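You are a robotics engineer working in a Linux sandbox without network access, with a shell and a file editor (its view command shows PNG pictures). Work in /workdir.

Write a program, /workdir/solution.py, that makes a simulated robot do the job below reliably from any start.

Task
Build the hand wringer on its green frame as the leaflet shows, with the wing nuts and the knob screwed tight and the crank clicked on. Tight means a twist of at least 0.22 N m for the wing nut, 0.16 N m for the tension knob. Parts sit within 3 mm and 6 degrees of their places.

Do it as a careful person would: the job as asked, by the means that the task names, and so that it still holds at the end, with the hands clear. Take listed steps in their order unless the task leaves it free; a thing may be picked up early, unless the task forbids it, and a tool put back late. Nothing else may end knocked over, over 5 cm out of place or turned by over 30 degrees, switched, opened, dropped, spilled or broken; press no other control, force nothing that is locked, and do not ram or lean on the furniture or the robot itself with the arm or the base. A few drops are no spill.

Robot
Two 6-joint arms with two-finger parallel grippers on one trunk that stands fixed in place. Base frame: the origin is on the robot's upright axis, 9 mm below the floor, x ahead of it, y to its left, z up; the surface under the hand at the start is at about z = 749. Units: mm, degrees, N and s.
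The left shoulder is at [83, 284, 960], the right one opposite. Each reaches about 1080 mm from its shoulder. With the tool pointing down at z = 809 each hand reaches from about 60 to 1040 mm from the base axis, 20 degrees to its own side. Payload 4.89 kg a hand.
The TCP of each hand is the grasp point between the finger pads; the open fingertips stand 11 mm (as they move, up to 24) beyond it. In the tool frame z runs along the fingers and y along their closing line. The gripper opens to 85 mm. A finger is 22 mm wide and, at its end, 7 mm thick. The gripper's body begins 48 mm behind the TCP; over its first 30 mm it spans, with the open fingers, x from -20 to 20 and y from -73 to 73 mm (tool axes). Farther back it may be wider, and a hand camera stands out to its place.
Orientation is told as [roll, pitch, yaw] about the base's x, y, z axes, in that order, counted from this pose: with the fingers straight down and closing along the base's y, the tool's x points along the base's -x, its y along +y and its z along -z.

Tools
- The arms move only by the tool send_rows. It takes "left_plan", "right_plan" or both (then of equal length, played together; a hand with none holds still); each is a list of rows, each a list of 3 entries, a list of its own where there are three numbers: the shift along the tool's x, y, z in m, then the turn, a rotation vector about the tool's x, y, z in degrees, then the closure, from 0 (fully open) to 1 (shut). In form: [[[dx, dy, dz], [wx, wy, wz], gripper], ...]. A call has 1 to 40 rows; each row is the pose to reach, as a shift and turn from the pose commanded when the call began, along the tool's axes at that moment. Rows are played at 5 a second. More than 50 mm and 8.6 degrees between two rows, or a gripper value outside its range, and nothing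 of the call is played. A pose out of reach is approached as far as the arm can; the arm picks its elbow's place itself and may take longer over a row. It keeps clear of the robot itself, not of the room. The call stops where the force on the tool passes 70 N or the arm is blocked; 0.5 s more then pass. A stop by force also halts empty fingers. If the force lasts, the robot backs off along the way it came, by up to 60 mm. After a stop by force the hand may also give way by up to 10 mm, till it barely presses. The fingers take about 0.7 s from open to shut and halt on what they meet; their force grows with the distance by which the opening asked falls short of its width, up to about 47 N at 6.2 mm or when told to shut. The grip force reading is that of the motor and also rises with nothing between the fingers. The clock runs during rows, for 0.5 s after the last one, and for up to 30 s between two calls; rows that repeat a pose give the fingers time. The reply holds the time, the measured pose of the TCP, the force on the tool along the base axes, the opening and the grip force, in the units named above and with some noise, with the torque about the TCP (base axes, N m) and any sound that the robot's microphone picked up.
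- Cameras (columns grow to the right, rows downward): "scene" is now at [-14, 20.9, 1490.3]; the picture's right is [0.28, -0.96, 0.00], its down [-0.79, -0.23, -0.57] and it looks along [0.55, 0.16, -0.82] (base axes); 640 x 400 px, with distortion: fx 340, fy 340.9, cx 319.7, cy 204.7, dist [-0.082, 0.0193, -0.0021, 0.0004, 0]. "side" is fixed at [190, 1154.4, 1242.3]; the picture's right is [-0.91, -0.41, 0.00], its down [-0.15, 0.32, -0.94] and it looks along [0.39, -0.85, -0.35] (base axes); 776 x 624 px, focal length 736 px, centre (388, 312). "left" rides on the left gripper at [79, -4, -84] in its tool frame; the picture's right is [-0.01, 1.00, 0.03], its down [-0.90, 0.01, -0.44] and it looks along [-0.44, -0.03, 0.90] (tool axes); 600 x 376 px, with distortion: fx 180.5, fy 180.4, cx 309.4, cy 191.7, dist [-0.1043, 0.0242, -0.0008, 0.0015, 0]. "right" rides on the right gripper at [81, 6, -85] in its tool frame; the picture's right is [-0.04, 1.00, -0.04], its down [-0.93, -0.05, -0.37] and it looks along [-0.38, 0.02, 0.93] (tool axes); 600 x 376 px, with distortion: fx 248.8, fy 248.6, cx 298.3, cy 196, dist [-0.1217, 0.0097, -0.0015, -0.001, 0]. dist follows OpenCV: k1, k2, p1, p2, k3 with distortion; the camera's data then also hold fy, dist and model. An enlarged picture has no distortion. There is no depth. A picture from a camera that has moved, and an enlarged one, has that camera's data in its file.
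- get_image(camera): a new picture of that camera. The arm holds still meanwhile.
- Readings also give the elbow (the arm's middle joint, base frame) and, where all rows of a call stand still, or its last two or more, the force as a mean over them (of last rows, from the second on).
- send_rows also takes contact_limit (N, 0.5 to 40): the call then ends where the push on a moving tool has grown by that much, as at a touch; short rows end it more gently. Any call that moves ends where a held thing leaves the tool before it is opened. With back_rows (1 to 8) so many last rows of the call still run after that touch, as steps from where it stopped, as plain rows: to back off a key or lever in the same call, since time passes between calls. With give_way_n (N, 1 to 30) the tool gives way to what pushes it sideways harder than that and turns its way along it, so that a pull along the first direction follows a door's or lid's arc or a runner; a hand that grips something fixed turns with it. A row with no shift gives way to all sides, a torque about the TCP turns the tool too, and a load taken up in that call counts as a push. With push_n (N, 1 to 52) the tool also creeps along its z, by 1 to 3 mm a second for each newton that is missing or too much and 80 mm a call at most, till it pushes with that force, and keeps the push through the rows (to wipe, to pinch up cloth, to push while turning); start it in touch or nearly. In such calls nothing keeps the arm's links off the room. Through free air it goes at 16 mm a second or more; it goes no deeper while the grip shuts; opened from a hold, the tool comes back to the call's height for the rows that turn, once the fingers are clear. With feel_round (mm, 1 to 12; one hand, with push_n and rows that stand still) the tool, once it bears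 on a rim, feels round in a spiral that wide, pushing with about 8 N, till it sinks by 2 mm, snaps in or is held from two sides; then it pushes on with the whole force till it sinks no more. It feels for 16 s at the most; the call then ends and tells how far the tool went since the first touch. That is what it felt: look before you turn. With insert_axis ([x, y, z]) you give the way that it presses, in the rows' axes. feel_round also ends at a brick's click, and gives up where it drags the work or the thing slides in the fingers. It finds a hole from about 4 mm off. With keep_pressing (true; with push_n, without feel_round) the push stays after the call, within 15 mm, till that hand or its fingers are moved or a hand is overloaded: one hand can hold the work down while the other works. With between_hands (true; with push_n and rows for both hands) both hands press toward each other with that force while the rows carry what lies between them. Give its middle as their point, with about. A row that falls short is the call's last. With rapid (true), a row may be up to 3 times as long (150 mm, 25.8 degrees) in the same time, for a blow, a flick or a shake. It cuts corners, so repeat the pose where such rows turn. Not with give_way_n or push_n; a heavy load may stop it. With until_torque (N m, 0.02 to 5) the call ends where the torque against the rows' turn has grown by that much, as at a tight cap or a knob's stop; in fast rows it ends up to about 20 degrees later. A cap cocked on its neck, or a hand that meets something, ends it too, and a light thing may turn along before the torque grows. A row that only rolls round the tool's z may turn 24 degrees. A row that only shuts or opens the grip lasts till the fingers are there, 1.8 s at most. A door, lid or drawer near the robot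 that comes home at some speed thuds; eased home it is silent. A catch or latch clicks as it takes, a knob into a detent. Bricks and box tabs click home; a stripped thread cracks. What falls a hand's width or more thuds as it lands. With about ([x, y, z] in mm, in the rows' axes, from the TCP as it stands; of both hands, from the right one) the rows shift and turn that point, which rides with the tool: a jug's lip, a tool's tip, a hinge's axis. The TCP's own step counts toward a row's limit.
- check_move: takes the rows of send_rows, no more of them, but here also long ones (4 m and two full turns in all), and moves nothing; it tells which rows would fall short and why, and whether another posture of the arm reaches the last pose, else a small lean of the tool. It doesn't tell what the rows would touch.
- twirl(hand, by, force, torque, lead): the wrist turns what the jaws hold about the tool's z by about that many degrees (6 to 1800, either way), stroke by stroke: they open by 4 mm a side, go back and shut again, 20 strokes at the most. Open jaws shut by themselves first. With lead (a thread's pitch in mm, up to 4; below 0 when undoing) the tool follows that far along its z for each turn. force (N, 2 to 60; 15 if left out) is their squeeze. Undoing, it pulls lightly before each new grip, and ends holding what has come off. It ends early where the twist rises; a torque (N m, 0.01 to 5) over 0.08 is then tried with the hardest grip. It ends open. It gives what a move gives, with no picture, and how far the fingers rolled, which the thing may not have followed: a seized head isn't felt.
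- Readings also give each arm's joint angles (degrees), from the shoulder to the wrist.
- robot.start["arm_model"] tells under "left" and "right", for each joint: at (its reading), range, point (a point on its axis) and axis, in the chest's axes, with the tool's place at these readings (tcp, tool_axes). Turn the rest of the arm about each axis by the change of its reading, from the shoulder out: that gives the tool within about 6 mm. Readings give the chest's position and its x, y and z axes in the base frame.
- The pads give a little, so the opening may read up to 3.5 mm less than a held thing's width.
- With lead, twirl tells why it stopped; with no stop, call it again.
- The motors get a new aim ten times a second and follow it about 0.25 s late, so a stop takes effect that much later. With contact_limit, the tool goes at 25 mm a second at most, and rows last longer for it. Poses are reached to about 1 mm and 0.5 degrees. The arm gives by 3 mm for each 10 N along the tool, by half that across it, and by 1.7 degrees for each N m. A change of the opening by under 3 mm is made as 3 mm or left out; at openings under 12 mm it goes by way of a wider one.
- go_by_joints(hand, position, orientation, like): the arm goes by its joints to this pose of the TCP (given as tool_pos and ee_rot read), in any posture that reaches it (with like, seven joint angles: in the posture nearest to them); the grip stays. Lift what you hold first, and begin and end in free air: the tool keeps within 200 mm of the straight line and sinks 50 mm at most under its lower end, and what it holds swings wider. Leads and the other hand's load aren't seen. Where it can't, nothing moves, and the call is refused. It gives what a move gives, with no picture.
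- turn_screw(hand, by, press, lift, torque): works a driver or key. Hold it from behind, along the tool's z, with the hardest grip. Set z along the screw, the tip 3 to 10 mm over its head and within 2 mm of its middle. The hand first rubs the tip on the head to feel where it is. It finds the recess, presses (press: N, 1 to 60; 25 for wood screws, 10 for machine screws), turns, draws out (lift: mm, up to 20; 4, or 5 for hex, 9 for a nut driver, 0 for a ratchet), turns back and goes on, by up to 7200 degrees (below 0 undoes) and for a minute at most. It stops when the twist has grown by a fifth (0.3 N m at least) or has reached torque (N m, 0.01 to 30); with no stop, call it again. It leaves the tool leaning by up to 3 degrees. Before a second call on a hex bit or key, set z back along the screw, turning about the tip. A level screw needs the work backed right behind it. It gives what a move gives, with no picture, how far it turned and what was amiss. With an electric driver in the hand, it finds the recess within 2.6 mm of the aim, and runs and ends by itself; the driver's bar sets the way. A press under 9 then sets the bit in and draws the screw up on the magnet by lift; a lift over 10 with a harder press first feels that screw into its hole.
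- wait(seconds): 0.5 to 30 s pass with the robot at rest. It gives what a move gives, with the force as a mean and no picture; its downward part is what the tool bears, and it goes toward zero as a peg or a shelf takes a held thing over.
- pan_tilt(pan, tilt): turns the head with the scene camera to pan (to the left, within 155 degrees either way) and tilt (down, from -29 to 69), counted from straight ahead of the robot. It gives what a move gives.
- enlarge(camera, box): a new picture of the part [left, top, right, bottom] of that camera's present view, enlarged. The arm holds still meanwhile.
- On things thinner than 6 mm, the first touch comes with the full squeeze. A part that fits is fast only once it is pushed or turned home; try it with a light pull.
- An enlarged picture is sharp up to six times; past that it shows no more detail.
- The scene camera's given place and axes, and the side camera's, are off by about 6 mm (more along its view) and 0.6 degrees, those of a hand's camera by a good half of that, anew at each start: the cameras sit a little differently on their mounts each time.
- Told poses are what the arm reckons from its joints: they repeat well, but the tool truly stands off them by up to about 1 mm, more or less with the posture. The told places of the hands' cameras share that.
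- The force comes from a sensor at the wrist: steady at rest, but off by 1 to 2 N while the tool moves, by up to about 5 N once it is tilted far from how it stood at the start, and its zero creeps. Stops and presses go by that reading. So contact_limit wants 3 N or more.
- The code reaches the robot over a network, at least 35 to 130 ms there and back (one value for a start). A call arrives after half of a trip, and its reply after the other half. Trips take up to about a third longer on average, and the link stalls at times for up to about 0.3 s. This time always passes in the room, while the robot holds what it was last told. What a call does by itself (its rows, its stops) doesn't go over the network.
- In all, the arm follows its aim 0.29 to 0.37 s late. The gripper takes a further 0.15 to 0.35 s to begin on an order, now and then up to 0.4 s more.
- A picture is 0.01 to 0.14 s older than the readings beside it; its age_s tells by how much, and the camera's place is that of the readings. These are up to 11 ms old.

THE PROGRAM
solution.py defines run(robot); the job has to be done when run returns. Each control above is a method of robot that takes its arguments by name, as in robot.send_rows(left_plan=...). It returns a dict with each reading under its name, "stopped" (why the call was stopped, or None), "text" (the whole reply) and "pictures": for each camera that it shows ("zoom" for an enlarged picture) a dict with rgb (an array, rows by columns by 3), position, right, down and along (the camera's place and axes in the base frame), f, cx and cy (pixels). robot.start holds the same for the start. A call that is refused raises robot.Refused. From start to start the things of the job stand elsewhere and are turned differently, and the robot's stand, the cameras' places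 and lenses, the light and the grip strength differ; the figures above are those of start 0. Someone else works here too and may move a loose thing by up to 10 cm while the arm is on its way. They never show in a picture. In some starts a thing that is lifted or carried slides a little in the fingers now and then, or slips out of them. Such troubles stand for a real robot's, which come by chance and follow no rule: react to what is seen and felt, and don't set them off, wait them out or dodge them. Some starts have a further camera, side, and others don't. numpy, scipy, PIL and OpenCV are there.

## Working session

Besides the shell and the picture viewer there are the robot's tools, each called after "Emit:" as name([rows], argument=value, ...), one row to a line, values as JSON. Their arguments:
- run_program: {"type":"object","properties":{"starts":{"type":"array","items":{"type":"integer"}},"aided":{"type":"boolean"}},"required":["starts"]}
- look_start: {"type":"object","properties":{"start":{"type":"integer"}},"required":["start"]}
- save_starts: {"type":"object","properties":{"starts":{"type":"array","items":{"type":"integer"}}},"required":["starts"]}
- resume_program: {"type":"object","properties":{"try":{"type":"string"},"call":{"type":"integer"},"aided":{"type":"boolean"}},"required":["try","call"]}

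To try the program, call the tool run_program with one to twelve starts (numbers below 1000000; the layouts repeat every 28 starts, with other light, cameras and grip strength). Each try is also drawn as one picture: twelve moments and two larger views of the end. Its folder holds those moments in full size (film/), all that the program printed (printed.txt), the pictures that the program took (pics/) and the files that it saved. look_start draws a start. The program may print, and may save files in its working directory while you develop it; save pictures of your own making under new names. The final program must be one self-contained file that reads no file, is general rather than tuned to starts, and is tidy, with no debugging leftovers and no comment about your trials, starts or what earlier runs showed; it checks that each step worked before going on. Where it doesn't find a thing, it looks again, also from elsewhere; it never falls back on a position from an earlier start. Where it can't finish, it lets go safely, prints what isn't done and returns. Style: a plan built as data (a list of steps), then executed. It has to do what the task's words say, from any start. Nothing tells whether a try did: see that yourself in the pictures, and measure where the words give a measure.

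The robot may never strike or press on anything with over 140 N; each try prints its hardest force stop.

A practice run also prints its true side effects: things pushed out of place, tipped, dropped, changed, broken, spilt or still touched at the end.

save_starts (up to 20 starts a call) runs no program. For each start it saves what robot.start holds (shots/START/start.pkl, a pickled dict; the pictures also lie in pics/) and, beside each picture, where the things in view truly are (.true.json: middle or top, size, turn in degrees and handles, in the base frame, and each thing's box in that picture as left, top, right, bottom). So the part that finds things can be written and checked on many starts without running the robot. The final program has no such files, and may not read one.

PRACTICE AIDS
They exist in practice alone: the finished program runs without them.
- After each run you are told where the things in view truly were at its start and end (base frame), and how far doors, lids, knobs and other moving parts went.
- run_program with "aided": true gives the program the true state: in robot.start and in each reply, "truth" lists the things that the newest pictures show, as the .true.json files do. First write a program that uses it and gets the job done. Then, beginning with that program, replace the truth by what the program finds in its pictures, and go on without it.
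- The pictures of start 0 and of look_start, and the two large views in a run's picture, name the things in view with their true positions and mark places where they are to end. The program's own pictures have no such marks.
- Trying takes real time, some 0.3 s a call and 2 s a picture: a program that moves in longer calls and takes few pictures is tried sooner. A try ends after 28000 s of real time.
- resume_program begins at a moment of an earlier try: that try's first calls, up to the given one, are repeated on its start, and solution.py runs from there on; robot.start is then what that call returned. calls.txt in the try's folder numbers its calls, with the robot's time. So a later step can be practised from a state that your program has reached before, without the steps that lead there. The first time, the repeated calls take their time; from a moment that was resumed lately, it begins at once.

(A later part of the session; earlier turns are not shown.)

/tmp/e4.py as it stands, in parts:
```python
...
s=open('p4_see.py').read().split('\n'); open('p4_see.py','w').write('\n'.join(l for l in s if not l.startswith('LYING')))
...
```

Emit:
run_program(starts=[377,378,379,380,381,382,383,384,385])

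```text
start 377: the program ran to its end; ended at 1443 s after 644 calls; force stops 0; side effects: none; picture: runs/062_start377/film.png
truly, at the start (base frame, mm): drip pan middle [428.0, 300.0, 745.0], turned -81.0 degrees; pale bearing block middle [612.0, 77.0, 745.0], turned 177.0 degrees; dark bearing block middle [274.0, 592.0, 751.0], turned 155.0 degrees; coil spring middle [343.0, 13.0, 748.0], turned -123.0 degrees; feed board middle [565.0, -16.0, 740.0], turned -3.0 degrees; pale bearing block middle [415.0, 141.0, 745.0], turned -18.0 degrees; dark bearing block middle [349.0, 614.0, 751.0], turned -2.0 degrees; coil spring middle [299.0, 144.0, 748.0], turned 83.0 degrees; feed board middle [562.0, -99.0, 740.0], turned 6.0 degrees; grey roller middle [528.0, 669.0, 765.0], turned 96.0 degrees; white roller middle [507.0, 748.0, 765.0], turned 95.0 degrees; pressure bar middle [527.0, 596.0, 740.0], turned 0.0 degrees; top bridge middle [316.0, 330.0, 744.0], turned -90.0 degrees; gear guard middle [585.0, 494.0, 788.0], turned 169.0 degrees; wing nut middle [479.0, -203.0, 743.0], turned 79.0 degrees; wing nut middle [630.0, 148.0, 743.0], turned 65.0 degrees
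truly, at the end (base frame, mm): drip pan middle [530.0, 327.0, 753.0], turned 96.0 degrees; pale bearing block middle [519.0, 433.0, 803.0], turned -84.0 degrees; dark bearing block middle [542.0, 224.0, 879.0], turned 96.0 degrees; coil spring middle [542.0, 225.0, 899.0], turned -72.0 degrees; feed board middle [590.0, 334.0, 820.0], turned -83.0 degrees; pale bearing block middle [542.0, 224.0, 803.0], turned -84.0 degrees; dark bearing block middle [519.0, 433.0, 879.0], turned -84.0 degrees; coil spring middle [519.0, 433.0, 899.0], turned 119.0 degrees; feed board middle [471.0, 322.0, 820.0], turned -84.0 degrees; grey roller middle [531.0, 326.0, 816.0], turned 6.0 degrees; white roller middle [530.0, 336.0, 861.0], turned 6.0 degrees; pressure bar middle [531.0, 328.0, 919.0], turned -84.0 degrees; top bridge middle [531.0, 328.0, 942.0], turned 96.0 degrees; gear guard middle [517.0, 461.0, 838.0], turned -84.0 degrees; wing nut middle [494.0, 430.0, 955.0], turned -157.0 degrees; wing nut middle [568.0, 226.0, 955.0], turned 91.0 degrees
Fitting the drip pan: the drip pan slipped from the fingers.
Fitting the pale bearing block: the pale bearing block slipped from the fingers.
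The wringer is built.

start 378: the program ran to its end; ended at 1384 s after 635 calls; force stops 0; side effects: none; picture: runs/062_start378/film.png
truly, at the start (base frame, mm): drip pan middle [690.0, 285.0, 752.0], turned -98.0 degrees; pale bearing block middle [661.0, 49.0, 753.0], turned 32.0 degrees; dark bearing block middle [580.0, -16.0, 758.0], turned 12.0 degrees; coil spring middle [658.0, -31.0, 755.0], turned 147.0 degrees; feed board middle [802.0, -60.0, 747.0], turned -22.0 degrees; pale bearing block middle [726.0, 409.0, 753.0], turned -35.0 degrees; dark bearing block middle [665.0, 119.0, 758.0], turned 148.0 degrees; coil spring middle [590.0, 57.0, 755.0], turned -122.0 degrees; feed board middle [787.0, -146.0, 747.0], turned -9.0 degrees; grey roller middle [711.0, 613.0, 772.0], turned 83.0 degrees; white roller middle [711.0, 693.0, 772.0], turned 83.0 degrees; pressure bar middle [843.0, 465.0, 747.0], turned -2.0 degrees; top bridge middle [556.0, 276.0, 751.0], turned -96.0 degrees; gear guard middle [600.0, 446.0, 795.0], turned -3.0 degrees; wing nut middle [650.0, 489.0, 750.0], turned 17.0 degrees; wing nut middle [571.0, -207.0, 750.0], turned 77.0 degrees
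truly, at the end (base frame, mm): drip pan middle [782.0, 268.0, 760.0], turned -94.0 degrees; pale bearing block middle [789.0, 373.0, 811.0], turned 86.0 degrees; dark bearing block middle [789.0, 373.0, 886.0], turned 86.0 degrees; coil spring middle [773.0, 164.0, 906.0], turned 158.0 degrees; feed board middle [842.0, 264.0, 827.0], turned -94.0 degrees; pale bearing block middle [773.0, 164.0, 811.0], turned -94.0 degrees; dark bearing block middle [773.0, 164.0, 886.0], turned 86.0 degrees; coil spring middle [788.0, 373.0, 906.0], turned -113.0 degrees; feed board middle [721.0, 273.0, 827.0], turned 86.0 degrees; grey roller middle [782.0, 266.0, 823.0], turned -4.0 degrees; white roller middle [782.0, 276.0, 868.0], turned -4.0 degrees; pressure bar middle [782.0, 268.0, 926.0], turned 86.0 degrees; top bridge middle [782.0, 269.0, 949.0], turned -94.0 degrees; gear guard middle [792.0, 401.0, 845.0], turned -94.0 degrees; wing nut middle [799.0, 161.0, 962.0], turned -100.0 degrees; wing nut middle [763.0, 375.0, 962.0], turned -69.0 degrees
The wringer is built.

start 379: the program ran to its end; ended at 1213 s after 539 calls; force stops 0; side effects: none; picture: runs/062_start379/film.png
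truly, at the start (base frame, mm): drip pan middle [525.0, 44.0, 751.0], turned -85.0 degrees; pale bearing block middle [493.0, 224.0, 751.0], turned -43.0 degrees; dark bearing block middle [415.0, -29.0, 757.0], turned 135.0 degrees; coil spring middle [552.0, 173.0, 754.0], turned 3.0 degrees; feed board middle [692.0, -105.0, 746.0], turned -91.0 degrees; pale bearing block middle [475.0, -192.0, 751.0], turned -52.0 degrees; dark bearing block middle [523.0, -272.0, 757.0], turned -23.0 degrees; coil spring middle [465.0, -346.0, 754.0], turned -3.0 degrees; feed board middle [750.0, 344.0, 746.0], turned 175.0 degrees; grey roller middle [604.0, 513.0, 771.0], turned 62.0 degrees; white roller middle [633.0, 588.0, 771.0], turned 62.0 degrees; pressure bar middle [605.0, -369.0, 746.0], turned -163.0 degrees; top bridge middle [410.0, 138.0, 750.0], turned -89.0 degrees; gear guard middle [468.0, 308.0, 794.0], turned -139.0 degrees; wing nut middle [424.0, -131.0, 749.0], turned -2.0 degrees; wing nut middle [554.0, 277.0, 749.0], turned -106.0 degrees
truly, at the end (base frame, mm): drip pan middle [645.0, 123.0, 759.0], turned -95.0 degrees; pale bearing block middle [654.0, 229.0, 809.0], turned 85.0 degrees; dark bearing block middle [654.0, 229.0, 885.0], turned 85.0 degrees; coil spring middle [654.0, 229.0, 905.0], turned -17.0 degrees; feed board middle [704.0, 118.0, 826.0], turned -95.0 degrees; pale bearing block middle [634.0, 20.0, 809.0], turned -95.0 degrees; dark bearing block middle [634.0, 20.0, 885.0], turned -95.0 degrees; coil spring middle [635.0, 19.0, 905.0], turned 6.0 degrees; feed board middle [584.0, 129.0, 826.0], turned 85.0 degrees; grey roller middle [645.0, 122.0, 822.0], turned -5.0 degrees; white roller middle [646.0, 132.0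, 867.0], turned -5.0 degrees; pressure bar middle [645.0, 123.0, 925.0], turned -95.0 degrees; top bridge middle [645.0, 124.0, 948.0], turned -95.0 degrees; gear guard middle [657.0, 256.0, 844.0], turned -95.0 degrees; wing nut middle [661.0, 17.0, 961.0], turned 139.0 degrees; wing nut middle [628.0, 231.0, 961.0], turned -69.0 degrees
The wringer is built.

start 380: the program ran to its end; ended at 1618 s after 679 calls; force stops 0; side effects: none; picture: runs/062_start380/film.png
truly, at the start (base frame, mm): drip pan middle [378.0, 194.0, 744.0], turned -85.0 degrees; pale bearing block middle [419.0, 35.0, 745.0], turned 5.0 degrees; dark bearing block middle [227.0, 467.0, 750.0], turned 92.0 degrees; coil spring middle [276.0, -124.0, 747.0], turned -35.0 degrees; feed board middle [531.0, -154.0, 739.0], turned 17.0 degrees; pale bearing block middle [399.0, -19.0, 745.0], turned -170.0 degrees; dark bearing block middle [469.0, 362.0, 750.0], turned 13.0 degrees; coil spring middle [299.0, -76.0, 747.0], turned -68.0 degrees; feed board middle [499.0, -271.0, 739.0], turned 4.0 degrees; grey roller middle [521.0, 466.0, 764.0], turned 103.0 degrees; white roller middle [493.0, 542.0, 764.0], turned 103.0 degrees; pressure bar middle [312.0, 700.0, 739.0], turned 179.0 degrees; top bridge middle [292.0, 107.0, 743.0], turned -90.0 degrees; gear guard middle [251.0, 336.0, 787.0], turned -31.0 degrees; wing nut middle [576.0, 32.0, 742.0], turned 90.0 degrees; wing nut middle [461.0, -341.0, 742.0], turned 118.0 degrees
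truly, at the end (base frame, mm): drip pan middle [504.0, 184.0, 752.0], turned 95.0 degrees; pale bearing block middle [494.0, 289.0, 803.0], turned 95.0 degrees; dark bearing block middle [513.0, 79.0, 878.0], turned 95.0 degrees; coil spring middle [513.0, 79.0, 898.0], turned -74.0 degrees; feed board middle [565.0, 188.0, 819.0], turned 95.0 degrees; pale bearing block middle [513.0, 79.0, 803.0], turned -85.0 degrees; dark bearing block middle [495.0, 289.0, 878.0], turned 95.0 degrees; coil spring middle [495.0, 288.0, 898.0], turned -19.0 degrees; feed board middle [444.0, 179.0, 819.0], turned 95.0 degrees; grey roller middle [503.0, 182.0, 815.0], turned 5.0 degrees; white roller middle [504.0, 191.0, 861.0], turned 5.0 degrees; pressure bar middle [504.0, 184.0, 918.0], turned 95.0 degrees; top bridge middle [504.0, 184.0, 941.0], turned -85.0 degrees; gear guard middle [492.0, 316.0, 837.0], turned -85.0 degrees; wing nut middle [539.0, 81.0, 954.0], turned -109.0 degrees; wing nut middle [469.0, 286.0, 954.0], turned -60.0 degrees
Fitting the gear guard: the gear guard slipped from the fingers.
The wringer is built.

start 381: the program ran to its end; ended at 1325 s after 576 calls; force stops 0; side effects: none; picture: runs/062_start381/film.png
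truly, at the start (base frame, mm): drip pan middle [462.0, 112.0, 747.0], turned -92.0 degrees; pale bearing block middle [522.0, 159.0, 747.0], turned -61.0 degrees; dark bearing block middle [609.0, -74.0, 753.0], turned -107.0 degrees; coil spring middle [533.0, 111.0, 750.0], turned -159.0 degrees; feed board middle [584.0, -284.0, 742.0], turned -14.0 degrees; pale bearing block middle [363.0, -369.0, 747.0], turned -61.0 degrees; dark bearing block middle [448.0, -120.0, 753.0], turned -106.0 degrees; coil spring middle [323.0, -170.0, 750.0], turned -35.0 degrees; feed board middle [623.0, 365.0, 742.0], turned -175.0 degrees; grey roller middle [489.0, 475.0, 767.0], turned 97.0 degrees; white roller middle [469.0, 554.0, 767.0], turned 97.0 degrees; pressure bar middle [556.0, -359.0, 742.0], turned 172.0 degrees; top bridge middle [380.0, 162.0, 746.0], turned -91.0 degrees; gear guard middle [500.0, 276.0, 790.0], turned 159.0 degrees; wing nut middle [668.0, 166.0, 745.0], turned 146.0 degrees; wing nut middle [676.0, 5.0, 745.0], turned -10.0 degrees
truly, at the end (base frame, mm): drip pan middle [590.0, 119.0, 755.0], turned 87.0 degrees; pale bearing block middle [582.0, 15.0, 805.0], turned -93.0 degrees; dark bearing block middle [594.0, 225.0, 881.0], turned -93.0 degrees; coil spring middle [583.0, 15.0, 900.0], turned -147.0 degrees; feed board middle [649.0, 116.0, 822.0], turned 87.0 degrees; pale bearing block middle [594.0, 225.0, 805.0], turned -93.0 degrees; dark bearing block middle [582.0, 15.0, 881.0], turned -93.0 degrees; coil spring middle [594.0, 225.0, 900.0], turned -69.0 degrees; feed board middle [529.0, 123.0, 822.0], turned 87.0 degrees; grey roller middle [590.0, 118.0, 817.0], turned -3.0 degrees; white roller middle [590.0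, 128.0, 863.0], turned -3.0 degrees; pressure bar middle [590.0, 120.0, 920.0], turned -93.0 degrees; top bridge middle [589.0, 119.0, 944.0], turned -93.0 degrees; gear guard middle [597.0, 252.0, 840.0], turned -93.0 degrees; wing nut middle [609.0, 13.0, 957.0], turned 83.0 degrees; wing nut middle [569.0, 226.0, 957.0], turned -127.0 degrees
The wringer is built.

start 382: the program ran to its end; ended at 1385 s after 620 calls; force stops 0; side effects: none; picture: runs/062_start382/film.png
truly, at the start (base frame, mm): drip pan middle [435.0, 230.0, 749.0], turned -84.0 degrees; pale bearing block middle [457.0, -78.0, 749.0], turned -62.0 degrees; dark bearing block middle [340.0, 44.0, 755.0], turned 95.0 degrees; coil spring middle [351.0, 444.0, 752.0], turned -160.0 degrees; feed board middle [609.0, -119.0, 744.0], turned -3.0 degrees; pale bearing block middle [364.0, -45.0, 749.0], turned 21.0 degrees; dark bearing block middle [707.0, 6.0, 755.0], turned -138.0 degrees; coil spring middle [490.0, 92.0, 752.0], turned 122.0 degrees; feed board middle [617.0, -244.0, 744.0], turned 170.0 degrees; grey roller middle [643.0, 623.0, 768.0], turned 111.0 degrees; white roller middle [605.0, 694.0, 768.0], turned 111.0 degrees; pressure bar middle [732.0, 398.0, 744.0], turned 12.0 degrees; top bridge middle [344.0, 229.0, 748.0], turned -87.0 degrees; gear guard middle [474.0, 457.0, 792.0], turned 152.0 degrees; wing nut middle [445.0, -249.0, 747.0], turned -152.0 degrees; wing nut middle [417.0, 564.0, 747.0], turned 49.0 degrees
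truly, at the end (base frame, mm): drip pan middle [563.0, 266.0, 757.0], turned -89.0 degrees; pale bearing block middle [564.0, 161.0, 807.0], turned -89.0 degrees; dark bearing block middle [564.0, 161.0, 883.0], turned 91.0 degrees; coil spring middle [564.0, 160.0, 902.0], turned 177.0 degrees; feed board middle [503.0, 264.0, 824.0], turned -89.0 degrees; pale bearing block middle [561.0, 371.0, 807.0], turned 91.0 degrees; dark bearing block middle [561.0, 371.0, 883.0], turned -89.0 degrees; coil spring middle [562.0, 371.0, 902.0], turned 152.0 degrees; feed board middle [624.0, 266.0, 824.0], turned 91.0 degrees; grey roller middle [564.0, 264.0, 819.0], turned 1.0 degrees; white roller middle [564.0, 274.0, 865.0], turned 1.0 degrees; pressure bar middle [564.0, 266.0, 922.0], turned -89.0 degrees; top bridge middle [564.0, 266.0, 946.0], turned -89.0 degrees; gear guard middle [561.0, 399.0, 842.0], turned -89.0 degrees; wing nut middle [591.0, 161.0, 959.0], turned 146.0 degrees; wing nut middle [536.0, 370.0, 959.0], turned -63.0 degrees
Fitting the wing nut: the wing nut slipped from the fingers.
Fitting the feed board: the feed board slipped from the fingers.
The wringer is built.

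start 383: the program ran to its end; ended at 1209 s after 562 calls; force stops 0; side effects: none; picture: runs/062_start383/film.png
truly, at the start (base frame, mm): drip pan middle [495.0, 187.0, 757.0], turned -104.0 degrees; pale bearing block middle [542.0, 420.0, 758.0], turned -153.0 degrees; dark bearing block middle [465.0, -196.0, 763.0], turned -71.0 degrees; coil spring middle [727.0, 78.0, 760.0], turned 123.0 degrees; feed board middle [577.0, -88.0, 752.0], turned -13.0 degrees; pale bearing block middle [766.0, 376.0, 758.0], turned -94.0 degrees; dark bearing block middle [550.0, -146.0, 763.0], turned 84.0 degrees; coil spring middle [391.0, 2.0, 760.0], turned -150.0 degrees; feed board middle [595.0, -255.0, 752.0], turned -153.0 degrees; grey roller middle [685.0, 615.0, 777.0], turned 66.0 degrees; white roller middle [708.0, 693.0, 777.0], turned 66.0 degrees; pressure bar middle [590.0, 479.0, 752.0], turned -21.0 degrees; top bridge middle [413.0, 266.0, 756.0], turned -104.0 degrees; gear guard middle [429.0, 631.0, 800.0], turned -7.0 degrees; wing nut middle [430.0, 65.0, 755.0], turned -95.0 degrees; wing nut middle [713.0, 0.0, 755.0], turned -26.0 degrees
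truly, at the end (base frame, mm): drip pan middle [616.0, 248.0, 765.0], turned -94.0 degrees; pale bearing block middle [623.0, 354.0, 816.0], turned 85.0 degrees; dark bearing block middle [606.0, 145.0, 891.0], turned -94.0 degrees; coil spring middle [606.0, 144.0, 911.0], turned 134.0 degrees; feed board middle [554.0, 253.0, 832.0], turned 85.0 degrees; pale bearing block middle [606.0, 145.0, 816.0], turned -95.0 degrees; dark bearing block middle [623.0, 354.0, 891.0], turned 85.0 degrees; coil spring middle [622.0, 354.0, 911.0], turned -125.0 degrees; feed board middle [674.0, 244.0, 832.0], turned -95.0 degrees; grey roller middle [615.0, 247.0, 828.0], turned -5.0 degrees; white roller middle [616.0, 256.0, 874.0], turned -5.0 degrees; pressure bar middle [615.0, 250.0, 931.0], turned 85.0 degrees; top bridge middle [615.0, 249.0, 954.0], turned -94.0 degrees; gear guard middle [625.0, 382.0, 850.0], turned -95.0 degrees; wing nut middle [633.0, 142.0, 967.0], turned -56.0 degrees; wing nut middle [597.0, 355.0, 967.0], turned -68.0 degrees
Fitting the coil spring: the fingers did not close on the coil spring.
Fitting the gear guard: the gear guard has to be taken in another way.
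The wringer is built.

start 384: the program ran to its end; ended at 1367 s after 617 calls; force stops 0; side effects: none; picture: runs/062_start384/film.png
truly, at the start (base frame, mm): drip pan middle [561.0, 247.0, 754.0], turned -84.0 degrees; pale bearing block middle [555.0, 560.0, 755.0], turned 143.0 degrees; dark bearing block middle [559.0, 54.0, 760.0], turned -2.0 degrees; coil spring middle [617.0, 92.0, 757.0], turned 22.0 degrees; feed board middle [791.0, -83.0, 749.0], turned 11.0 degrees; dark bearing block middle [683.0, 412.0, 760.0], turned 121.0 degrees; coil spring middle [807.0, 123.0, 757.0], turned -69.0 degrees; feed board middle [862.0, -215.0, 749.0], turned -86.0 degrees; grey roller middle [779.0, 614.0, 774.0], turned 103.0 degrees; white roller middle [751.0, 690.0, 774.0], turned 103.0 degrees; pressure bar middle [747.0, 534.0, 749.0], turned 2.0 degrees; top bridge middle [646.0, 235.0, 753.0], turned -82.0 degrees; gear guard middle [542.0, 432.0, 797.0], turned 29.0 degrees; wing nut middle [662.0, -9.0, 752.0], turned 52.0 degrees; wing nut middle [761.0, -176.0, 752.0], turned -78.0 degrees; tension knob middle [727.0, -273.0, 763.0], turned 5.0 degrees
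truly, at the end (base frame, mm): drip pan middle [784.0, 265.0, 762.0], turned 95.0 degrees; pale bearing block middle [773.0, 370.0, 813.0], turned 95.0 degrees; dark bearing block middle [773.0, 370.0, 888.0], turned 95.0 degrees; coil spring middle [773.0, 369.0, 908.0], turned 27.0 degrees; feed board middle [723.0, 259.0, 829.0], turned 95.0 degrees; pale bearing block middle [792.0, 161.0, 813.0], turned 95.0 degrees; dark bearing block middle [792.0, 160.0, 888.0], turned -85.0 degrees; coil spring middle [792.0, 160.0, 908.0], turned 114.0 degrees; feed board middle [844.0, 270.0, 829.0], turned -85.0 degrees; grey roller middle [784.0, 263.0, 825.0], turned 5.0 degrees; white roller middle [783.0, 273.0, 870.0], turned 5.0 degrees; pressure bar middle [784.0, 266.0, 928.0], turned -85.0 degrees; top bridge middle [784.0, 264.0, 951.0], turned -85.0 degrees; gear guard middle [771.0, 398.0, 847.0], turned -85.0 degrees; wing nut middle [748.0, 367.0, 964.0], turned 161.0 degrees; wing nut middle [818.0, 162.0, 964.0], turned 89.0 degrees
Fitting the coil spring: the fingers did not close on the coil spring.
The wringer is built.

start 385: the program ran to its end; ended at 1912 s after 827 calls; force stops 0; side effects: none; picture: runs/062_start385/film.png
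truly, at the start (base frame, mm): drip pan middle [560.0, 274.0, 759.0], turned -105.0 degrees; pale bearing block middle [534.0, 117.0, 760.0], turned -154.0 degrees; dark bearing block middle [628.0, 249.0, 765.0], turned 5.0 degrees; coil spring middle [593.0, -7.0, 762.0], turned -60.0 degrees; feed board middle [697.0, -157.0, 754.0], turned -7.0 degrees; pale bearing block middle [486.0, 42.0, 760.0], turned 52.0 degrees; dark bearing block middle [535.0, 466.0, 765.0], turned -154.0 degrees; coil spring middle [780.0, 282.0, 762.0], turned 122.0 degrees; feed board middle [602.0, -271.0, 754.0], turned -19.0 degrees; grey roller middle [642.0, 593.0, 779.0], turned 71.0 degrees; white roller middle [660.0, 672.0, 779.0], turned 71.0 degrees; pressure bar middle [728.0, 479.0, 754.0], turned -11.0 degrees; top bridge middle [470.0, 278.0, 758.0], turned -97.0 degrees; gear guard middle [596.0, 406.0, 802.0], turned 115.0 degrees; wing nut middle [608.0, 50.0, 757.0], turned 145.0 degrees; wing nut middle [775.0, 204.0, 757.0], turned 157.0 degrees
truly, at the end (base frame, mm): drip pan middle [700.0, 243.0, 767.0], turned -94.0 degrees; pale bearing block middle [692.0, 138.0, 818.0], turned -94.0 degrees; dark bearing block middle [692.0, 137.0, 894.0], turned 86.0 degrees; coil spring middle [706.0, 347.0, 913.0], turned -34.0 degrees; feed board middle [639.0, 247.0, 834.0], turned 86.0 degrees; pale bearing block middle [706.0, 347.0, 818.0], turned 86.0 degrees; dark bearing block middle [707.0, 348.0, 894.0], turned -94.0 degrees; coil spring middle [691.0, 137.0, 913.0], turned -41.0 degrees; feed board middle [759.0, 238.0, 834.0], turned 85.0 degrees; grey roller middle [699.0, 238.0, 830.0], turned -4.0 degrees; white roller middle [700.0, 250.0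, 876.0], turned -4.0 degrees; pressure bar middle [699.0, 242.0, 933.0], turned 86.0 degrees; top bridge middle [700.0, 243.0, 956.0], turned -94.0 degrees; gear guard middle [709.0, 375.0, 852.0], turned -94.0 degrees; wing nut middle [681.0, 349.0, 969.0], turned -68.0 degrees; wing nut middle [718.0, 136.0, 969.0], turned -100.0 degrees
Fitting the dark bearing block: the dark bearing block slipped from the fingers.
Fitting the coil spring: the coil spring slipped from the fingers.
Fitting the crank: the crank slipped from the fingers.
Fitting the crank: no crank is in sight.
Fitting the crank: no crank is in sight.
Not finished: crank.
```

View /workdir/runs/062_start385/film.png

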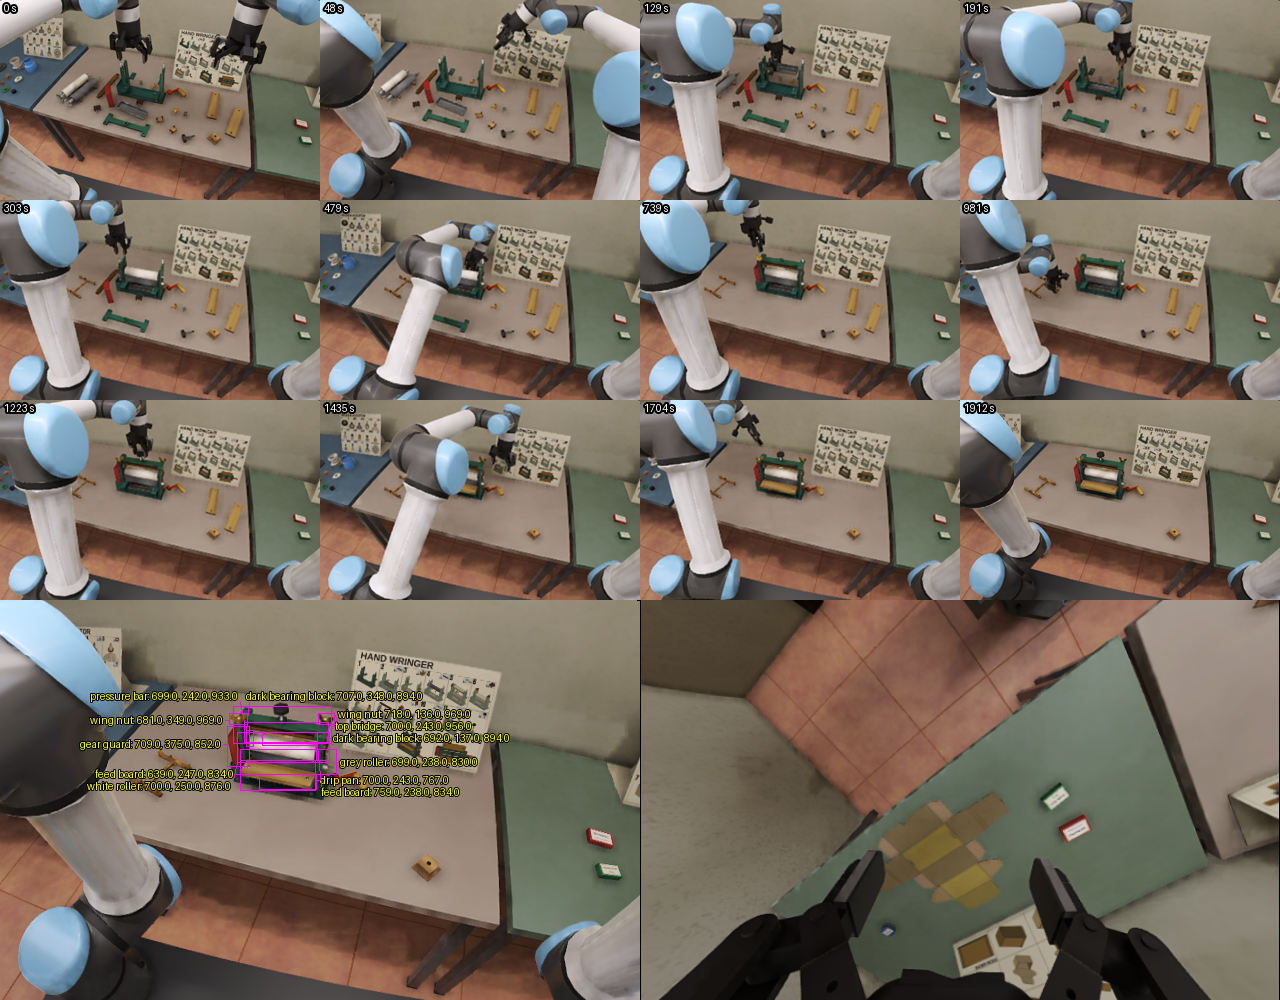

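```bash
cd /workdir/dev; cat p5b_survey.py; grep -n "CRANK" p2_parts.py p4_see.py
```

```text
# ---------------------------------------------------------------- looking round

MOUNT_SPREAD = (3, 3, 5, 0.35, 0.35, 0.35)
PATCHES = ((-160, -400), (90, -380), (-190, -20), (170, 0), (110, 400), (-160, 380))      # of the table, round the frame


def variety(tools):
    """How much the orientations of these poses differ, about all axes."""
    turns = np.array([tool[:3, :3] for tool in tools])
    turns -= turns.mean(0)
    return round(np.linalg.det(np.einsum("kij,kil->jl", turns, turns) + 0.01 * np.eye(3)), 9)


class Surveyor(World):
    def viewpoints(self, arm, target, length, leans=(0, 18, 36), margin=25):
        """The tool's poses from which its camera, at that length, has the target well clear of the fingers."""
        aim = arm.mount[:3, 3] + length * np.array([-0.26, 0, 0.966])
        for yaw, lean in itertools.product(sorted(range(-150, 181, 30), key=abs), leans):
            tool = shift(*target) @ turn(z=yaw) @ turn(y=-lean) @ DOWN @ shift(*-aim)
            if self.is_clear(arm, [tool], FULL_GAP, margin) and abs(arm.posture(tool)[1]) < 160:
                yield tool

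    def overhead(self, picture, space, arm=None, but=None):
        return Overhead(picture, space, self.screens(picture, arm, but))

    def find_frame(self):
        """Finds the frame and the leaflet roughly, with the head's camera."""
        for arm in self.arms:
            self.go(arm, None, FULL_GAP)
        space = box((350, 1150), (-400, 600), (self.table, self.table + 260))
        for pan, tilt in ((12, 50), (-5, 42), (25, 56)):
            self.robot.pan_tilt(pan=pan, tilt=tilt)
            view = self.overhead(Picture(self.robot.get_image(camera="scene")["pictures"]["scene"]), space)
            keep("scene", view.source)
            for kind, least in ((FRAME, 0.4), (LEAFLET, 0.28)):
                if not self.of(kind):
                    self.things += [Thing(kind, pose, "fixed") for _, pose in search([view], [kind], [], (least,))]
            if len(self.things) == 2:
                break
        if not self.of(FRAME):
            raise Trouble("the frame is not in sight")
        self.frame = self.of(FRAME)[0]

    def mount_by_pads(self, arm):
        """How the hand's camera sits, going by where it shows the open pads; and that fit's merit."""
        picture = Picture(self.robot.get_image(camera=arm.name)["pictures"][arm.name])

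        def place(x, _):
            return inv(arm.told_mount @ motion(x))
        fit = max((fit_edges([picture], PADS, place, MOUNT_SPREAD, (3, 2, 1.2, 0.8), start=np.r_[start, 0, 0, 0])
                   for start in box((-6, -2, 2, 6), (-6, -2, 2, 6), (-8, 0, 8))), key=lambda fit: fit.merit)
        say("pads", arm.name, fit.merit, fit.x)
        return arm.told_mount @ motion(fit.x), fit.merit

    def view_frame(self, arm):
        """Pictures of the frame from all round, each with its arm and with the frame's pose in the camera's axes."""
        choice, tools, views, merit = list(self.viewpoints(arm, self.frame.centre, 390, margin=40)), [], [], 0
        while choice and len(tools) < 4:
            tools.append(choice.pop(int(np.argmax([variety(tools + [tool]) for tool in choice]))))
        for tool in sorted(tools, key=lambda T: arm.side * arm.posture(T)[1]):
            try:
                self.go(arm, tool, FULL_GAP)
            except Trouble:
                continue
            if merit < 0.92:
                arm.mount, merit = max((arm.mount, merit), self.mount_by_pads(arm), key=lambda fit: fit[1])
            picture = arm.look(self.frame.corners, 25)
            view = self.overhead(picture, self.around(self.frame.centre, 220, STUD_TOP), arm, self.frame)
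            pose, ray = view.match(FRAME, [self.frame.pose], 55)[0][1], unit(self.frame.centre - picture.pose[:3, 3])
            for depth in (0, -10, 10, -20, 20):
                fit, support = refine([picture], FRAME.shape, shift(*ray * depth) @ pose, (8, 8, 8, 0.5, 0.5, 2),
                                      (8, 6, 4, 3, 2, 1.5, 1, 0.7), [arm.screen(picture)])
                if support > 0.62:
                    self.frame.pose = upright(fit)
                    views.append((picture, arm, inv(picture.pose) @ fit))
                    break
            say("frame view", arm.name, support, depth, six_of(fit))
        if len(views) < 2:
            raise Trouble("the frame does not show well enough")
        return views

    def calibrate(self, views):
        """Finds the frame exactly, and how each hand's camera truly sits."""
        spread, middle = np.array((8, 8, 8, 2) + 2 * MOUNT_SPREAD), shift(*FRAME.shape.centre)

        def unpack(x):
            return (self.frame.pose @ motion(np.r_[x[:3], 0, 0, x[3]]),
                    {arm: arm.told_mount @ motion(six) for arm, six in zip(self.arms, x[4:].reshape(2, 6))})

        def misfit(x):
            frame, mounts = unpack(x)
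            return np.concatenate(
                [x / spread] + [six_of(mounts[arm] @ inv(arm.mount)) / np.repeat((0.15, 0.5), 3) for arm in self.arms]
                + [six_of(inv(frame @ middle) @ picture.tool @ mounts[arm] @ fit @ middle) / np.repeat((0.4, 0.15), 3)
                   for picture, arm, fit in views])
        fit = least_squares(misfit, np.zeros(len(spread)), loss="soft_l1", x_scale=spread)      # dev
        say("calibrated", fit.x[4:], np.abs(fit.fun).max(), six_of(self.frame.pose))
        self.frame.pose, mounts = unpack(least_squares(misfit, np.zeros(len(spread)), loss="soft_l1", x_scale=spread).x)
        for picture, arm, _ in views:
            arm.mount = mounts[arm]
            picture.pose = picture.tool @ arm.mount
            keep("cal", picture)

    def around(self, point, reach, height=110):
        return box(pm(reach), pm(reach), (0, height)) + [point[0], point[1], self.table]

    def look_down(self, spot, length, half, turned=0):
        """A picture of the table round the spot from above, with the arm that took it, if a hand gets there."""
        target = np.r_[spot[:2], self.table]
        for arm in sorted(self.arms, key=lambda arm: np.linalg.norm(arm.shoulder - target)):
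            tools = list(itertools.islice(self.viewpoints(arm, target, length, (-10, 8, 25), 30), 4 * turned + 1))
            if tools and not (arm.load or arm.dazzled) and self.way_to(arm, tools[-1]):
                self.go(arm, tools[-1], FULL_GAP)
                patch = shift(*target) @ turn(z=heading(tools[-1][:3, 0]))
                picture = arm.look(apply(patch, box(pm(0.6 * half), pm(half), (0,))), 0)
                keep("sweep", picture)
                return [(picture, arm)]
        return []

    def missing(self):
        return [kind for kind in LOOSE for _ in range(kind.count - len(self.of(kind)))]

    def add_found(self, views, wanted, leasts):
        self.things += [Thing(kind, pose) for kind, pose in search(views, wanted, self.screens(None), leasts)]

    def take_stock(self, shots):
        """Finds whatever is not yet known in the pictures, the large things first."""
        space = box((-370, 340), (-660, 620), (0, 110)) + self.frame.pose[:3, 3]
        views = [self.overhead(picture, space, arm) for picture, arm in shots]
        self.add_found(views, [kind for kind in self.missing() if kind.shape.radius > 35], (0.6, 0.47))
        rollers = self.of(GREY, "loose") + self.of(WHITE, "loose")
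        if len(rollers) == 2 and not self.of(CRADLE):
            x, y, _ = (rollers[0].pose + rollers[1].pose)[:3, 3] / 2
            self.things.append(Thing(CRADLE, shift(x, y, self.table) @ turn(z=heading(rollers[0].pose[:3, 0])), "fixed"))
            for view in views:
                view.cover(CRADLE.shape, self.things[-1].pose)
        self.add_found(views, self.missing(), (0.5, 0.42))

    def place_leaflet(self, shots):
        for leaflet in self.of(LEAFLET):
            space = self.around(leaflet.centre, 260, 200)
            views = [self.overhead(picture, space, arm, leaflet) for picture, arm in shots]
            for view in views:
                view.maps["print"] //= 10
            pivot, standing = shift(*leaflet.centre), lifted(leaflet.pose, self.table - leaflet.pose[2, 3])
            poses = [pivot @ turn(z=yaw) @ inv(pivot) @ standing for yaw in range(-10, 11, 2)]
            starts = sorted((max(view.match(LEAFLET, poses, 45), key=lambda m: m[0]) for view in views), key=lambda m: -m[0])
            fits = []
            for start in [shift(dx) @ pose for _, pose, _ in starts[:3] for dx in (0, 12)] + poses[::2]:
                fits.append(refine([view.source for view in views], LEAFLET.shape, start, (15, 15, 0.3, 0.05, 0.05, 8),
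                                   (18, 12, 8, 5, 3, 2), [(FRAME.shape, self.frame.pose)]))
                if fits[-1][1] > 0.62:
                    break
            say("leaflet", [(round(f[1], 2), six_of(f[0])[[0, 1, 5]]) for f in fits])
            leaflet.pose = max(fits, key=lambda fit: fit[1])[0]

    def scan_table(self, turned=0):
        spots = self.frame.pose[:2, 3] + PATCHES
        return [shot for spot in spots for shot in self.look_down(spot, 470 - 70 * turned, 320, turned)]

    def scan_from_head(self):
        """Enlarged pictures of the table from the head's camera, whose place is corrected by how it shows the frame."""
        for arm in self.arms:
            self.go(arm, None)
        view = Picture(self.robot.get_image(camera="scene")["pictures"]["scene"])
        parts = [self.frame.corners] + [self.around(spot, 170, 30) for spot in self.frame.pose[:2, 3] + PATCHES]
        pictures = [Picture(enlarged(self.robot, "scene", view, part, 10)) for part in parts]
        overhead = self.overhead(pictures[0], self.around(self.frame.centre, 220, STUD_TOP), but=self.frame)
        seen, _ = refine(pictures[:1], FRAME.shape, overhead.match(FRAME, [self.frame.pose], 55)[0][1],
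                         (8, 8, 8, 0.5, 0.5, 1), (8, 6, 4, 3, 2, 1.5, 1))
        for picture in pictures:
            picture.pose = self.frame.pose @ inv(seen) @ picture.pose
            keep("head", picture)
        say("head", _, six_of(inv(self.frame.pose) @ seen))
        return [(picture, None) for picture in pictures[1:]]

    def survey(self):
        self.find_frame()
        views = [view for arm in self.arms for view in self.view_frame(arm)]
        self.calibrate(views)
        shots = [(picture, arm) for picture, arm, _ in views if not arm.dazzled] + self.scan_table()
        if any(arm.dazzled for arm in self.arms):
            shots += self.scan_from_head()
        self.place_leaflet(shots)
        self.take_stock(shots)
        if self.missing():
            self.take_stock(self.scan_table(1))
        if self.missing():
            self.take_stock(self.scan_from_head())
        self.area = np.vstack([thing.corners[:, :2] for thing in self.things if thing.kind is not LEAFLET])
        say("survey", [k.name for k in self.missing()])

    def share_shown(self, eye, thing, but):
        """How much of the thing is not hidden from the eye by the others."""
        points = apply(thing.pose, thing.kind.shape.skin[::len(thing.kind.shape.skin) // 60 + 1])
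        shown = np.ones(len(points), bool)
        for shape, pose in self.screens(None, but=but):
            shown &= ~shape.hides(apply(inv(pose), eye), apply(inv(pose), points))
        return shown.mean()

    def round_trip(self, thing, count, but):
        """Takes a hand to so many places round the thing from which it shows well, and yields the arm at each."""
        choices, rays, last = [], [], None
        for arm, length in itertools.product(self.arms, thing.kind.shape.radius + np.array((190, 280, 380))):
            for tool in self.viewpoints(arm, thing.centre, length, (-10, 10, 30), 15) if not arm.load else ():
                eye = apply(tool, arm.mount[:3, 3])
                shown = self.share_shown(eye, thing, but) - length / 600 - arm.dazzled
                choices.append((shown, unit(eye - thing.centre), arm, tool))
        while choices and len(rays) < count:
            worth = [shown + 0.15 * (arm is last) + 0.8 * min([np.linalg.norm(ray - other) for other in rays] or [ray[2]])
                     for shown, ray, arm, _ in choices]
            _, ray, arm, tool = choices.pop(int(np.argmax(worth)))
            if self.way_to(arm, tool):
                self.go(arm, tool, FULL_GAP)
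                rays.append(ray)
                last = arm
                yield arm

    def inspect(self, thing):
        """Looks at a thing from several sides to tell how it lies; returns how surely (above 0) it is what it seemed."""
        space = self.around(thing.centre, thing.kind.shape.radius + 30, max(40, np.ptp(thing.corners[:, 2])))
        views = []
        for arm in self.round_trip(thing, 3, thing):
            picture = arm.look(space, 0)
            views.append(Overhead(picture, space, [(UPPER_FRAME, self.frame.pose), arm.screen(picture)]))
        if not views:
            return 0
        guess = thing.pose      # dev
        thing.pose, support = best_pose(views, thing.kind, thing.pose, self.backdrop(thing))
        score = rate(views, thing.kind, thing.pose)
        say(" inspect", thing.kind.name, support, score, thing.centre, thing.pose[2, :3], truth(self, thing, thing.pose))
        inspected(self, views, thing, guess)      # dev
        clashes = any(overlap(thing.kind.shape, thing.pose, *other) for other in self.backdrop(thing))
        return (score + thing.kind.ragged > 0.45) * (support + 2 * score + thing.kind.ragged - (1.9 if clashes else 1.5))

    def backdrop(self, but=None, paint=""):
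        """The shapes among which a thing that has fallen is looked for; with a paint, only the frame, the leaflet
        and those of that paint."""
        return [(UPPER_FRAME if t is self.frame else t.kind.shape, t.pose) for t in self.things
                if t is not but and t.state not in ("held", "unsure") and (paint in t.kind.paints or t.kind in FACING)]

    def candidates(self, kind, spot):
        """Yields what may be a thing of this kind: round the spot first, then all over the table."""
        half, places = kind.shape.radius + 120, []
        space = box((-420, 380), (-700, 680), (0, 110)) + self.frame.pose[:3, 3]
        for look in (lambda: self.look_down(spot, 2 * half + 30, 1.6 * half) + self.look_down(spot, 440, 400, 1),
                     self.scan_table, lambda: self.scan_table(1), self.scan_from_head):
            shots = look()
            for known in (self.backdrop(), self.backdrop(paint=kind.paints.split()[0])):
                views = [Overhead(picture, space, known + ([arm.screen(picture)] if arm else [])) for picture, arm in shots]
                seen = sorted(sightings(views, kind, kind.faces + kind.tumbled, known, 3), key=lambda s: -s[0])
                say(" sightings", kind.name, [(round(s, 2), apply(T, kind.shape.centre)[:2].round().tolist()) for s, T in seen[:5]])
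                for score, pose in seen:
                    thing = Thing(kind, pose)
                    if score > 0.38 and all(np.linalg.norm(thing.centre - other) > 25 for other in places):
                        places.append(thing.centre)
                        yield thing

    def find_again(self, kind, spot):
        """Looks for a thing that is not where it was, till it is sure or has looked everywhere. Returns whether it is found."""
        found, best = [], 0
        for thing in self.candidates(kind, spot):
            self.things.append(thing)
            try:
                sureness = self.inspect(thing)
            finally:
                self.things.remove(thing)
            if sureness > best:
                found, best = [thing], sureness
            if best > 0.3:
                break
        self.things += found
        return bool(found)
p2_parts.py:257:CRANK = Kind(
p2_parts.py:275:LOOSE = (GUARD, BRIDGE, CRANK, BOARD, BAR, GREY, WHITE, PAN, KNOB, STAND, DARK, NUT, PALE, SPRING)
```

```bash
cd /workdir && awk '$2>1380' runs/062_start385/calls.txt | awk '{printf "%s:%s ", $1, substr($4,1,3)}' | cut -c1-1500; echo; ls runs/062_start385/pics | grep png | sort -n | tail -75 | tr '\n' ' '; sed -n 250,275p dev/p2_parts.py; python3 - <<'E'
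import glob
from PIL import Image,ImageDraw
fs=sorted(glob.glob('runs/062_start385/pics/*.png'),key=lambda s:int(s.split('/')[-1].split('_')[0]))[-72:][:20]
out=Image.new('RGB',(1600,251*5))
for k,f in enumerate(fs):
    c=Image.open(f).convert('RGB').rotate(180).resize((400,251)); ImageDraw.Draw(c).text((4,4),f.split('/')[-1],fill='yellow'); out.paste(c,(400*(k%4),251*(k//4)))
out.save('/tmp/last.png')
E
```

```text
636:sen 637:enl 638:sen 639:sen 640:sen 641:sen 642:sen 643:enl 644:sen 645:enl 646:sen 647:sen 648:enl 649:sen 650:enl 651:sen 652:get 653:sen 654:enl 655:sen 656:enl 657:sen 658:enl 659:sen 660:sen 661:enl 662:sen 663:enl 664:sen 665:sen 666:enl 667:sen 668:enl 669:sen 670:enl 671:sen 672:enl 673:sen 674:sen 675:enl 676:sen 677:enl 678:sen 679:sen 680:enl 681:sen 682:get 683:sen 684:get 685:sen 686:get 687:sen 688:sen 689:get 690:enl 691:enl 692:enl 693:enl 694:enl 695:enl 696:enl 697:sen 698:enl 699:sen 700:sen 701:enl 702:sen 703:get 704:sen 705:enl 706:sen 707:enl 708:sen 709:sen 710:enl 711:sen 712:enl 713:sen 714:enl 715:sen 716:sen 717:enl 718:sen 719:sen 720:sen 721:enl 722:sen 723:enl 724:sen 725:sen 726:enl 727:sen 728:enl 729:sen 730:enl 731:sen 732:enl 733:sen 734:enl 735:sen 736:enl 737:sen 738:enl 739:sen 740:sen 741:enl 742:sen 743:enl 744:sen 745:sen 746:get 747:sen 748:get 749:sen 750:get 751:sen 752:get 753:sen 754:sen 755:get 756:enl 757:enl 758:enl 759:enl 760:enl 761:enl 762:enl 763:sen 764:sen 765:sen 766:enl 767:sen 768:sen 769:enl 770:sen 771:get 772:sen 773:enl 774:sen 775:enl 776:sen 777:sen 778:enl 779:sen 780:sen 781:sen 782:enl 783:sen 784:enl 785:sen 786:sen 787:enl 788:sen 789:enl 790:sen 791:enl 792:sen 793:enl 794:sen 795:enl 796:sen 797:enl 798:sen 799:enl 800:sen 801:sen 802:enl 803:sen 804:enl 805:sen 806:sen 807:get 808:sen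 809:get 810:sen 811:get 812:sen 813:get 814:sen 815:sen 816:get 817:enl 818:enl 819:enl 820:enl 821:enl 822:enl 823:

732_zoom.png 734_zoom.png 737_zoom.png 740_left.png 742_left.png 744_left.png 747_scene.png 748_zoom.png 749_zoom.png 750_zoom.png 751_zoom.png 752_zoom.png 753_zoom.png 754_zoom.png 756_zoom.png 759_zoom.png 761_left.png 763_zoom.png 765_zoom.png 768_zoom.png 770_zoom.png 772_zoom.png 776_zoom.png 780_zoom.png 782_zoom.png 785_zoom.png 787_zoom.png 789_zoom.png 791_zoom.png 793_zoom.png 795_zoom.png 797_zoom.png 800_zoom.png 802_zoom.png 805_left.png 808_left.png 810_left.png 812_left.png 815_scene.png 816_zoom.png 817_zoom.png 818_zoom.png 819_zoom.png 820_zoom.png 821_zoom.png 822_zoom.png 826_zoom.png 829_zoom.png 831_left.png 833_zoom.png 835_zoom.png 838_zoom.png 842_zoom.png 844_zoom.png 847_zoom.png 850_zoom.png 852_zoom.png 854_zoom.png 856_zoom.png 858_zoom.png 860_zoom.png 863_zoom.png 865_zoom.png 868_left.png 870_left.png 872_left.png 874_left.png 877_scene.png 878_zoom.png 879_zoom.png 880_zoom.png 881_zoom.png 882_zoom.png 883_zoom.png 884_zoom.png     wrench=pinches([(0, 0, 55)], Y, 38.9, (12,))[0], pitch=1.5)
BOARD = Kind(
    "feed board", "wood", Shape([box(pm(26), pm(97), (0, 12))], [rim(4.25, (0, y, 12)) for y in pm(82)]),
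    count=2, twins=spins(180), tumbled=[turn(y=90)], toppling=[turn(y=40)],
    holds=[grasp for depth, tilts in ((4.5, (0,)), (2.5, pm(15)), (0, pm(30)), (-1.5, pm(37)))
           for grasp in pinches(along((0, 25, -25, 50, -50), 7), X, 52, (depth,), tilts)],
    others=pinches(along((75,), 7), X, 52, (4.5, 0), SLIGHT) + pinches([(-16, y, 6) for y in (0, *pm(60))], Z, 12, (8,), (0,), X))
CRANK = Kind(
    "crank", "red red wood",
    Shape([lathe([(12.8, -23.5), (12.8, 0)], axis=1), box((0, 65.5), (-21.8, -12.2), pm(4.8)),
           lathe([(8.8, -21.8), (13, -32), (13, -76), (9, -82)], (58, 0, 0), axis=1)],
          [(box(pm(5.85), (0,), pm(5.85))[[0, 1, 3, 2]], Y)], step=1.5),
    tumbled=[turn(y=180)],
    holds=[g for side in (-Z, Z) for g in pinches([(58, -45, 0), (58, -62, 0)], X, 26, (10, 7, 5), SLIGHT, side)],
    others=[g for side in (-Z, Z) for g in pinches([(28, -17, 0)], Y, 9.8, (9, 4), SLIGHT, side)
            + pinches([(0, -12, 0)], Y, 23.5, (8, 4), SLIGHT, side)])
SQUARE = Shape([np.vstack([box(pm(5.5), (-17.3, 0), pm(5.5)), box(pm(4), (-18.8,), pm(4))]),      # the grey roller's end
                lathe([(9.9, 0), (9.9, 3.5)], axis=1)], step=0.7)
STAND = Kind(
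    "wooden stand", "wood", Shape([box(pm(26), pm(26), (0, 3.3)), box(pm(20), pm(20), (3.3, 24))]),
    twins=spins(90), faces=[UPRIGHT, turn(x=180)])
CRADLE = Kind("cradle", "wood", Shape([box(pm(20), pm(49), (0, 5))] + mirrored([box(pm(72), (48, 62), (0, 8))], 1)))
LEAFLET = Kind("leaflet", "print", leaflet_shape())
ROLLERS = (GREY, WHITE)
FACING = (FRAME, LEAFLET)      # these face the robot
LOOSE = (GUARD, BRIDGE, CRANK, BOARD, BAR, GREY, WHITE, PAN, KNOB, STAND, DARK, NUT, PALE, SPRING)
```

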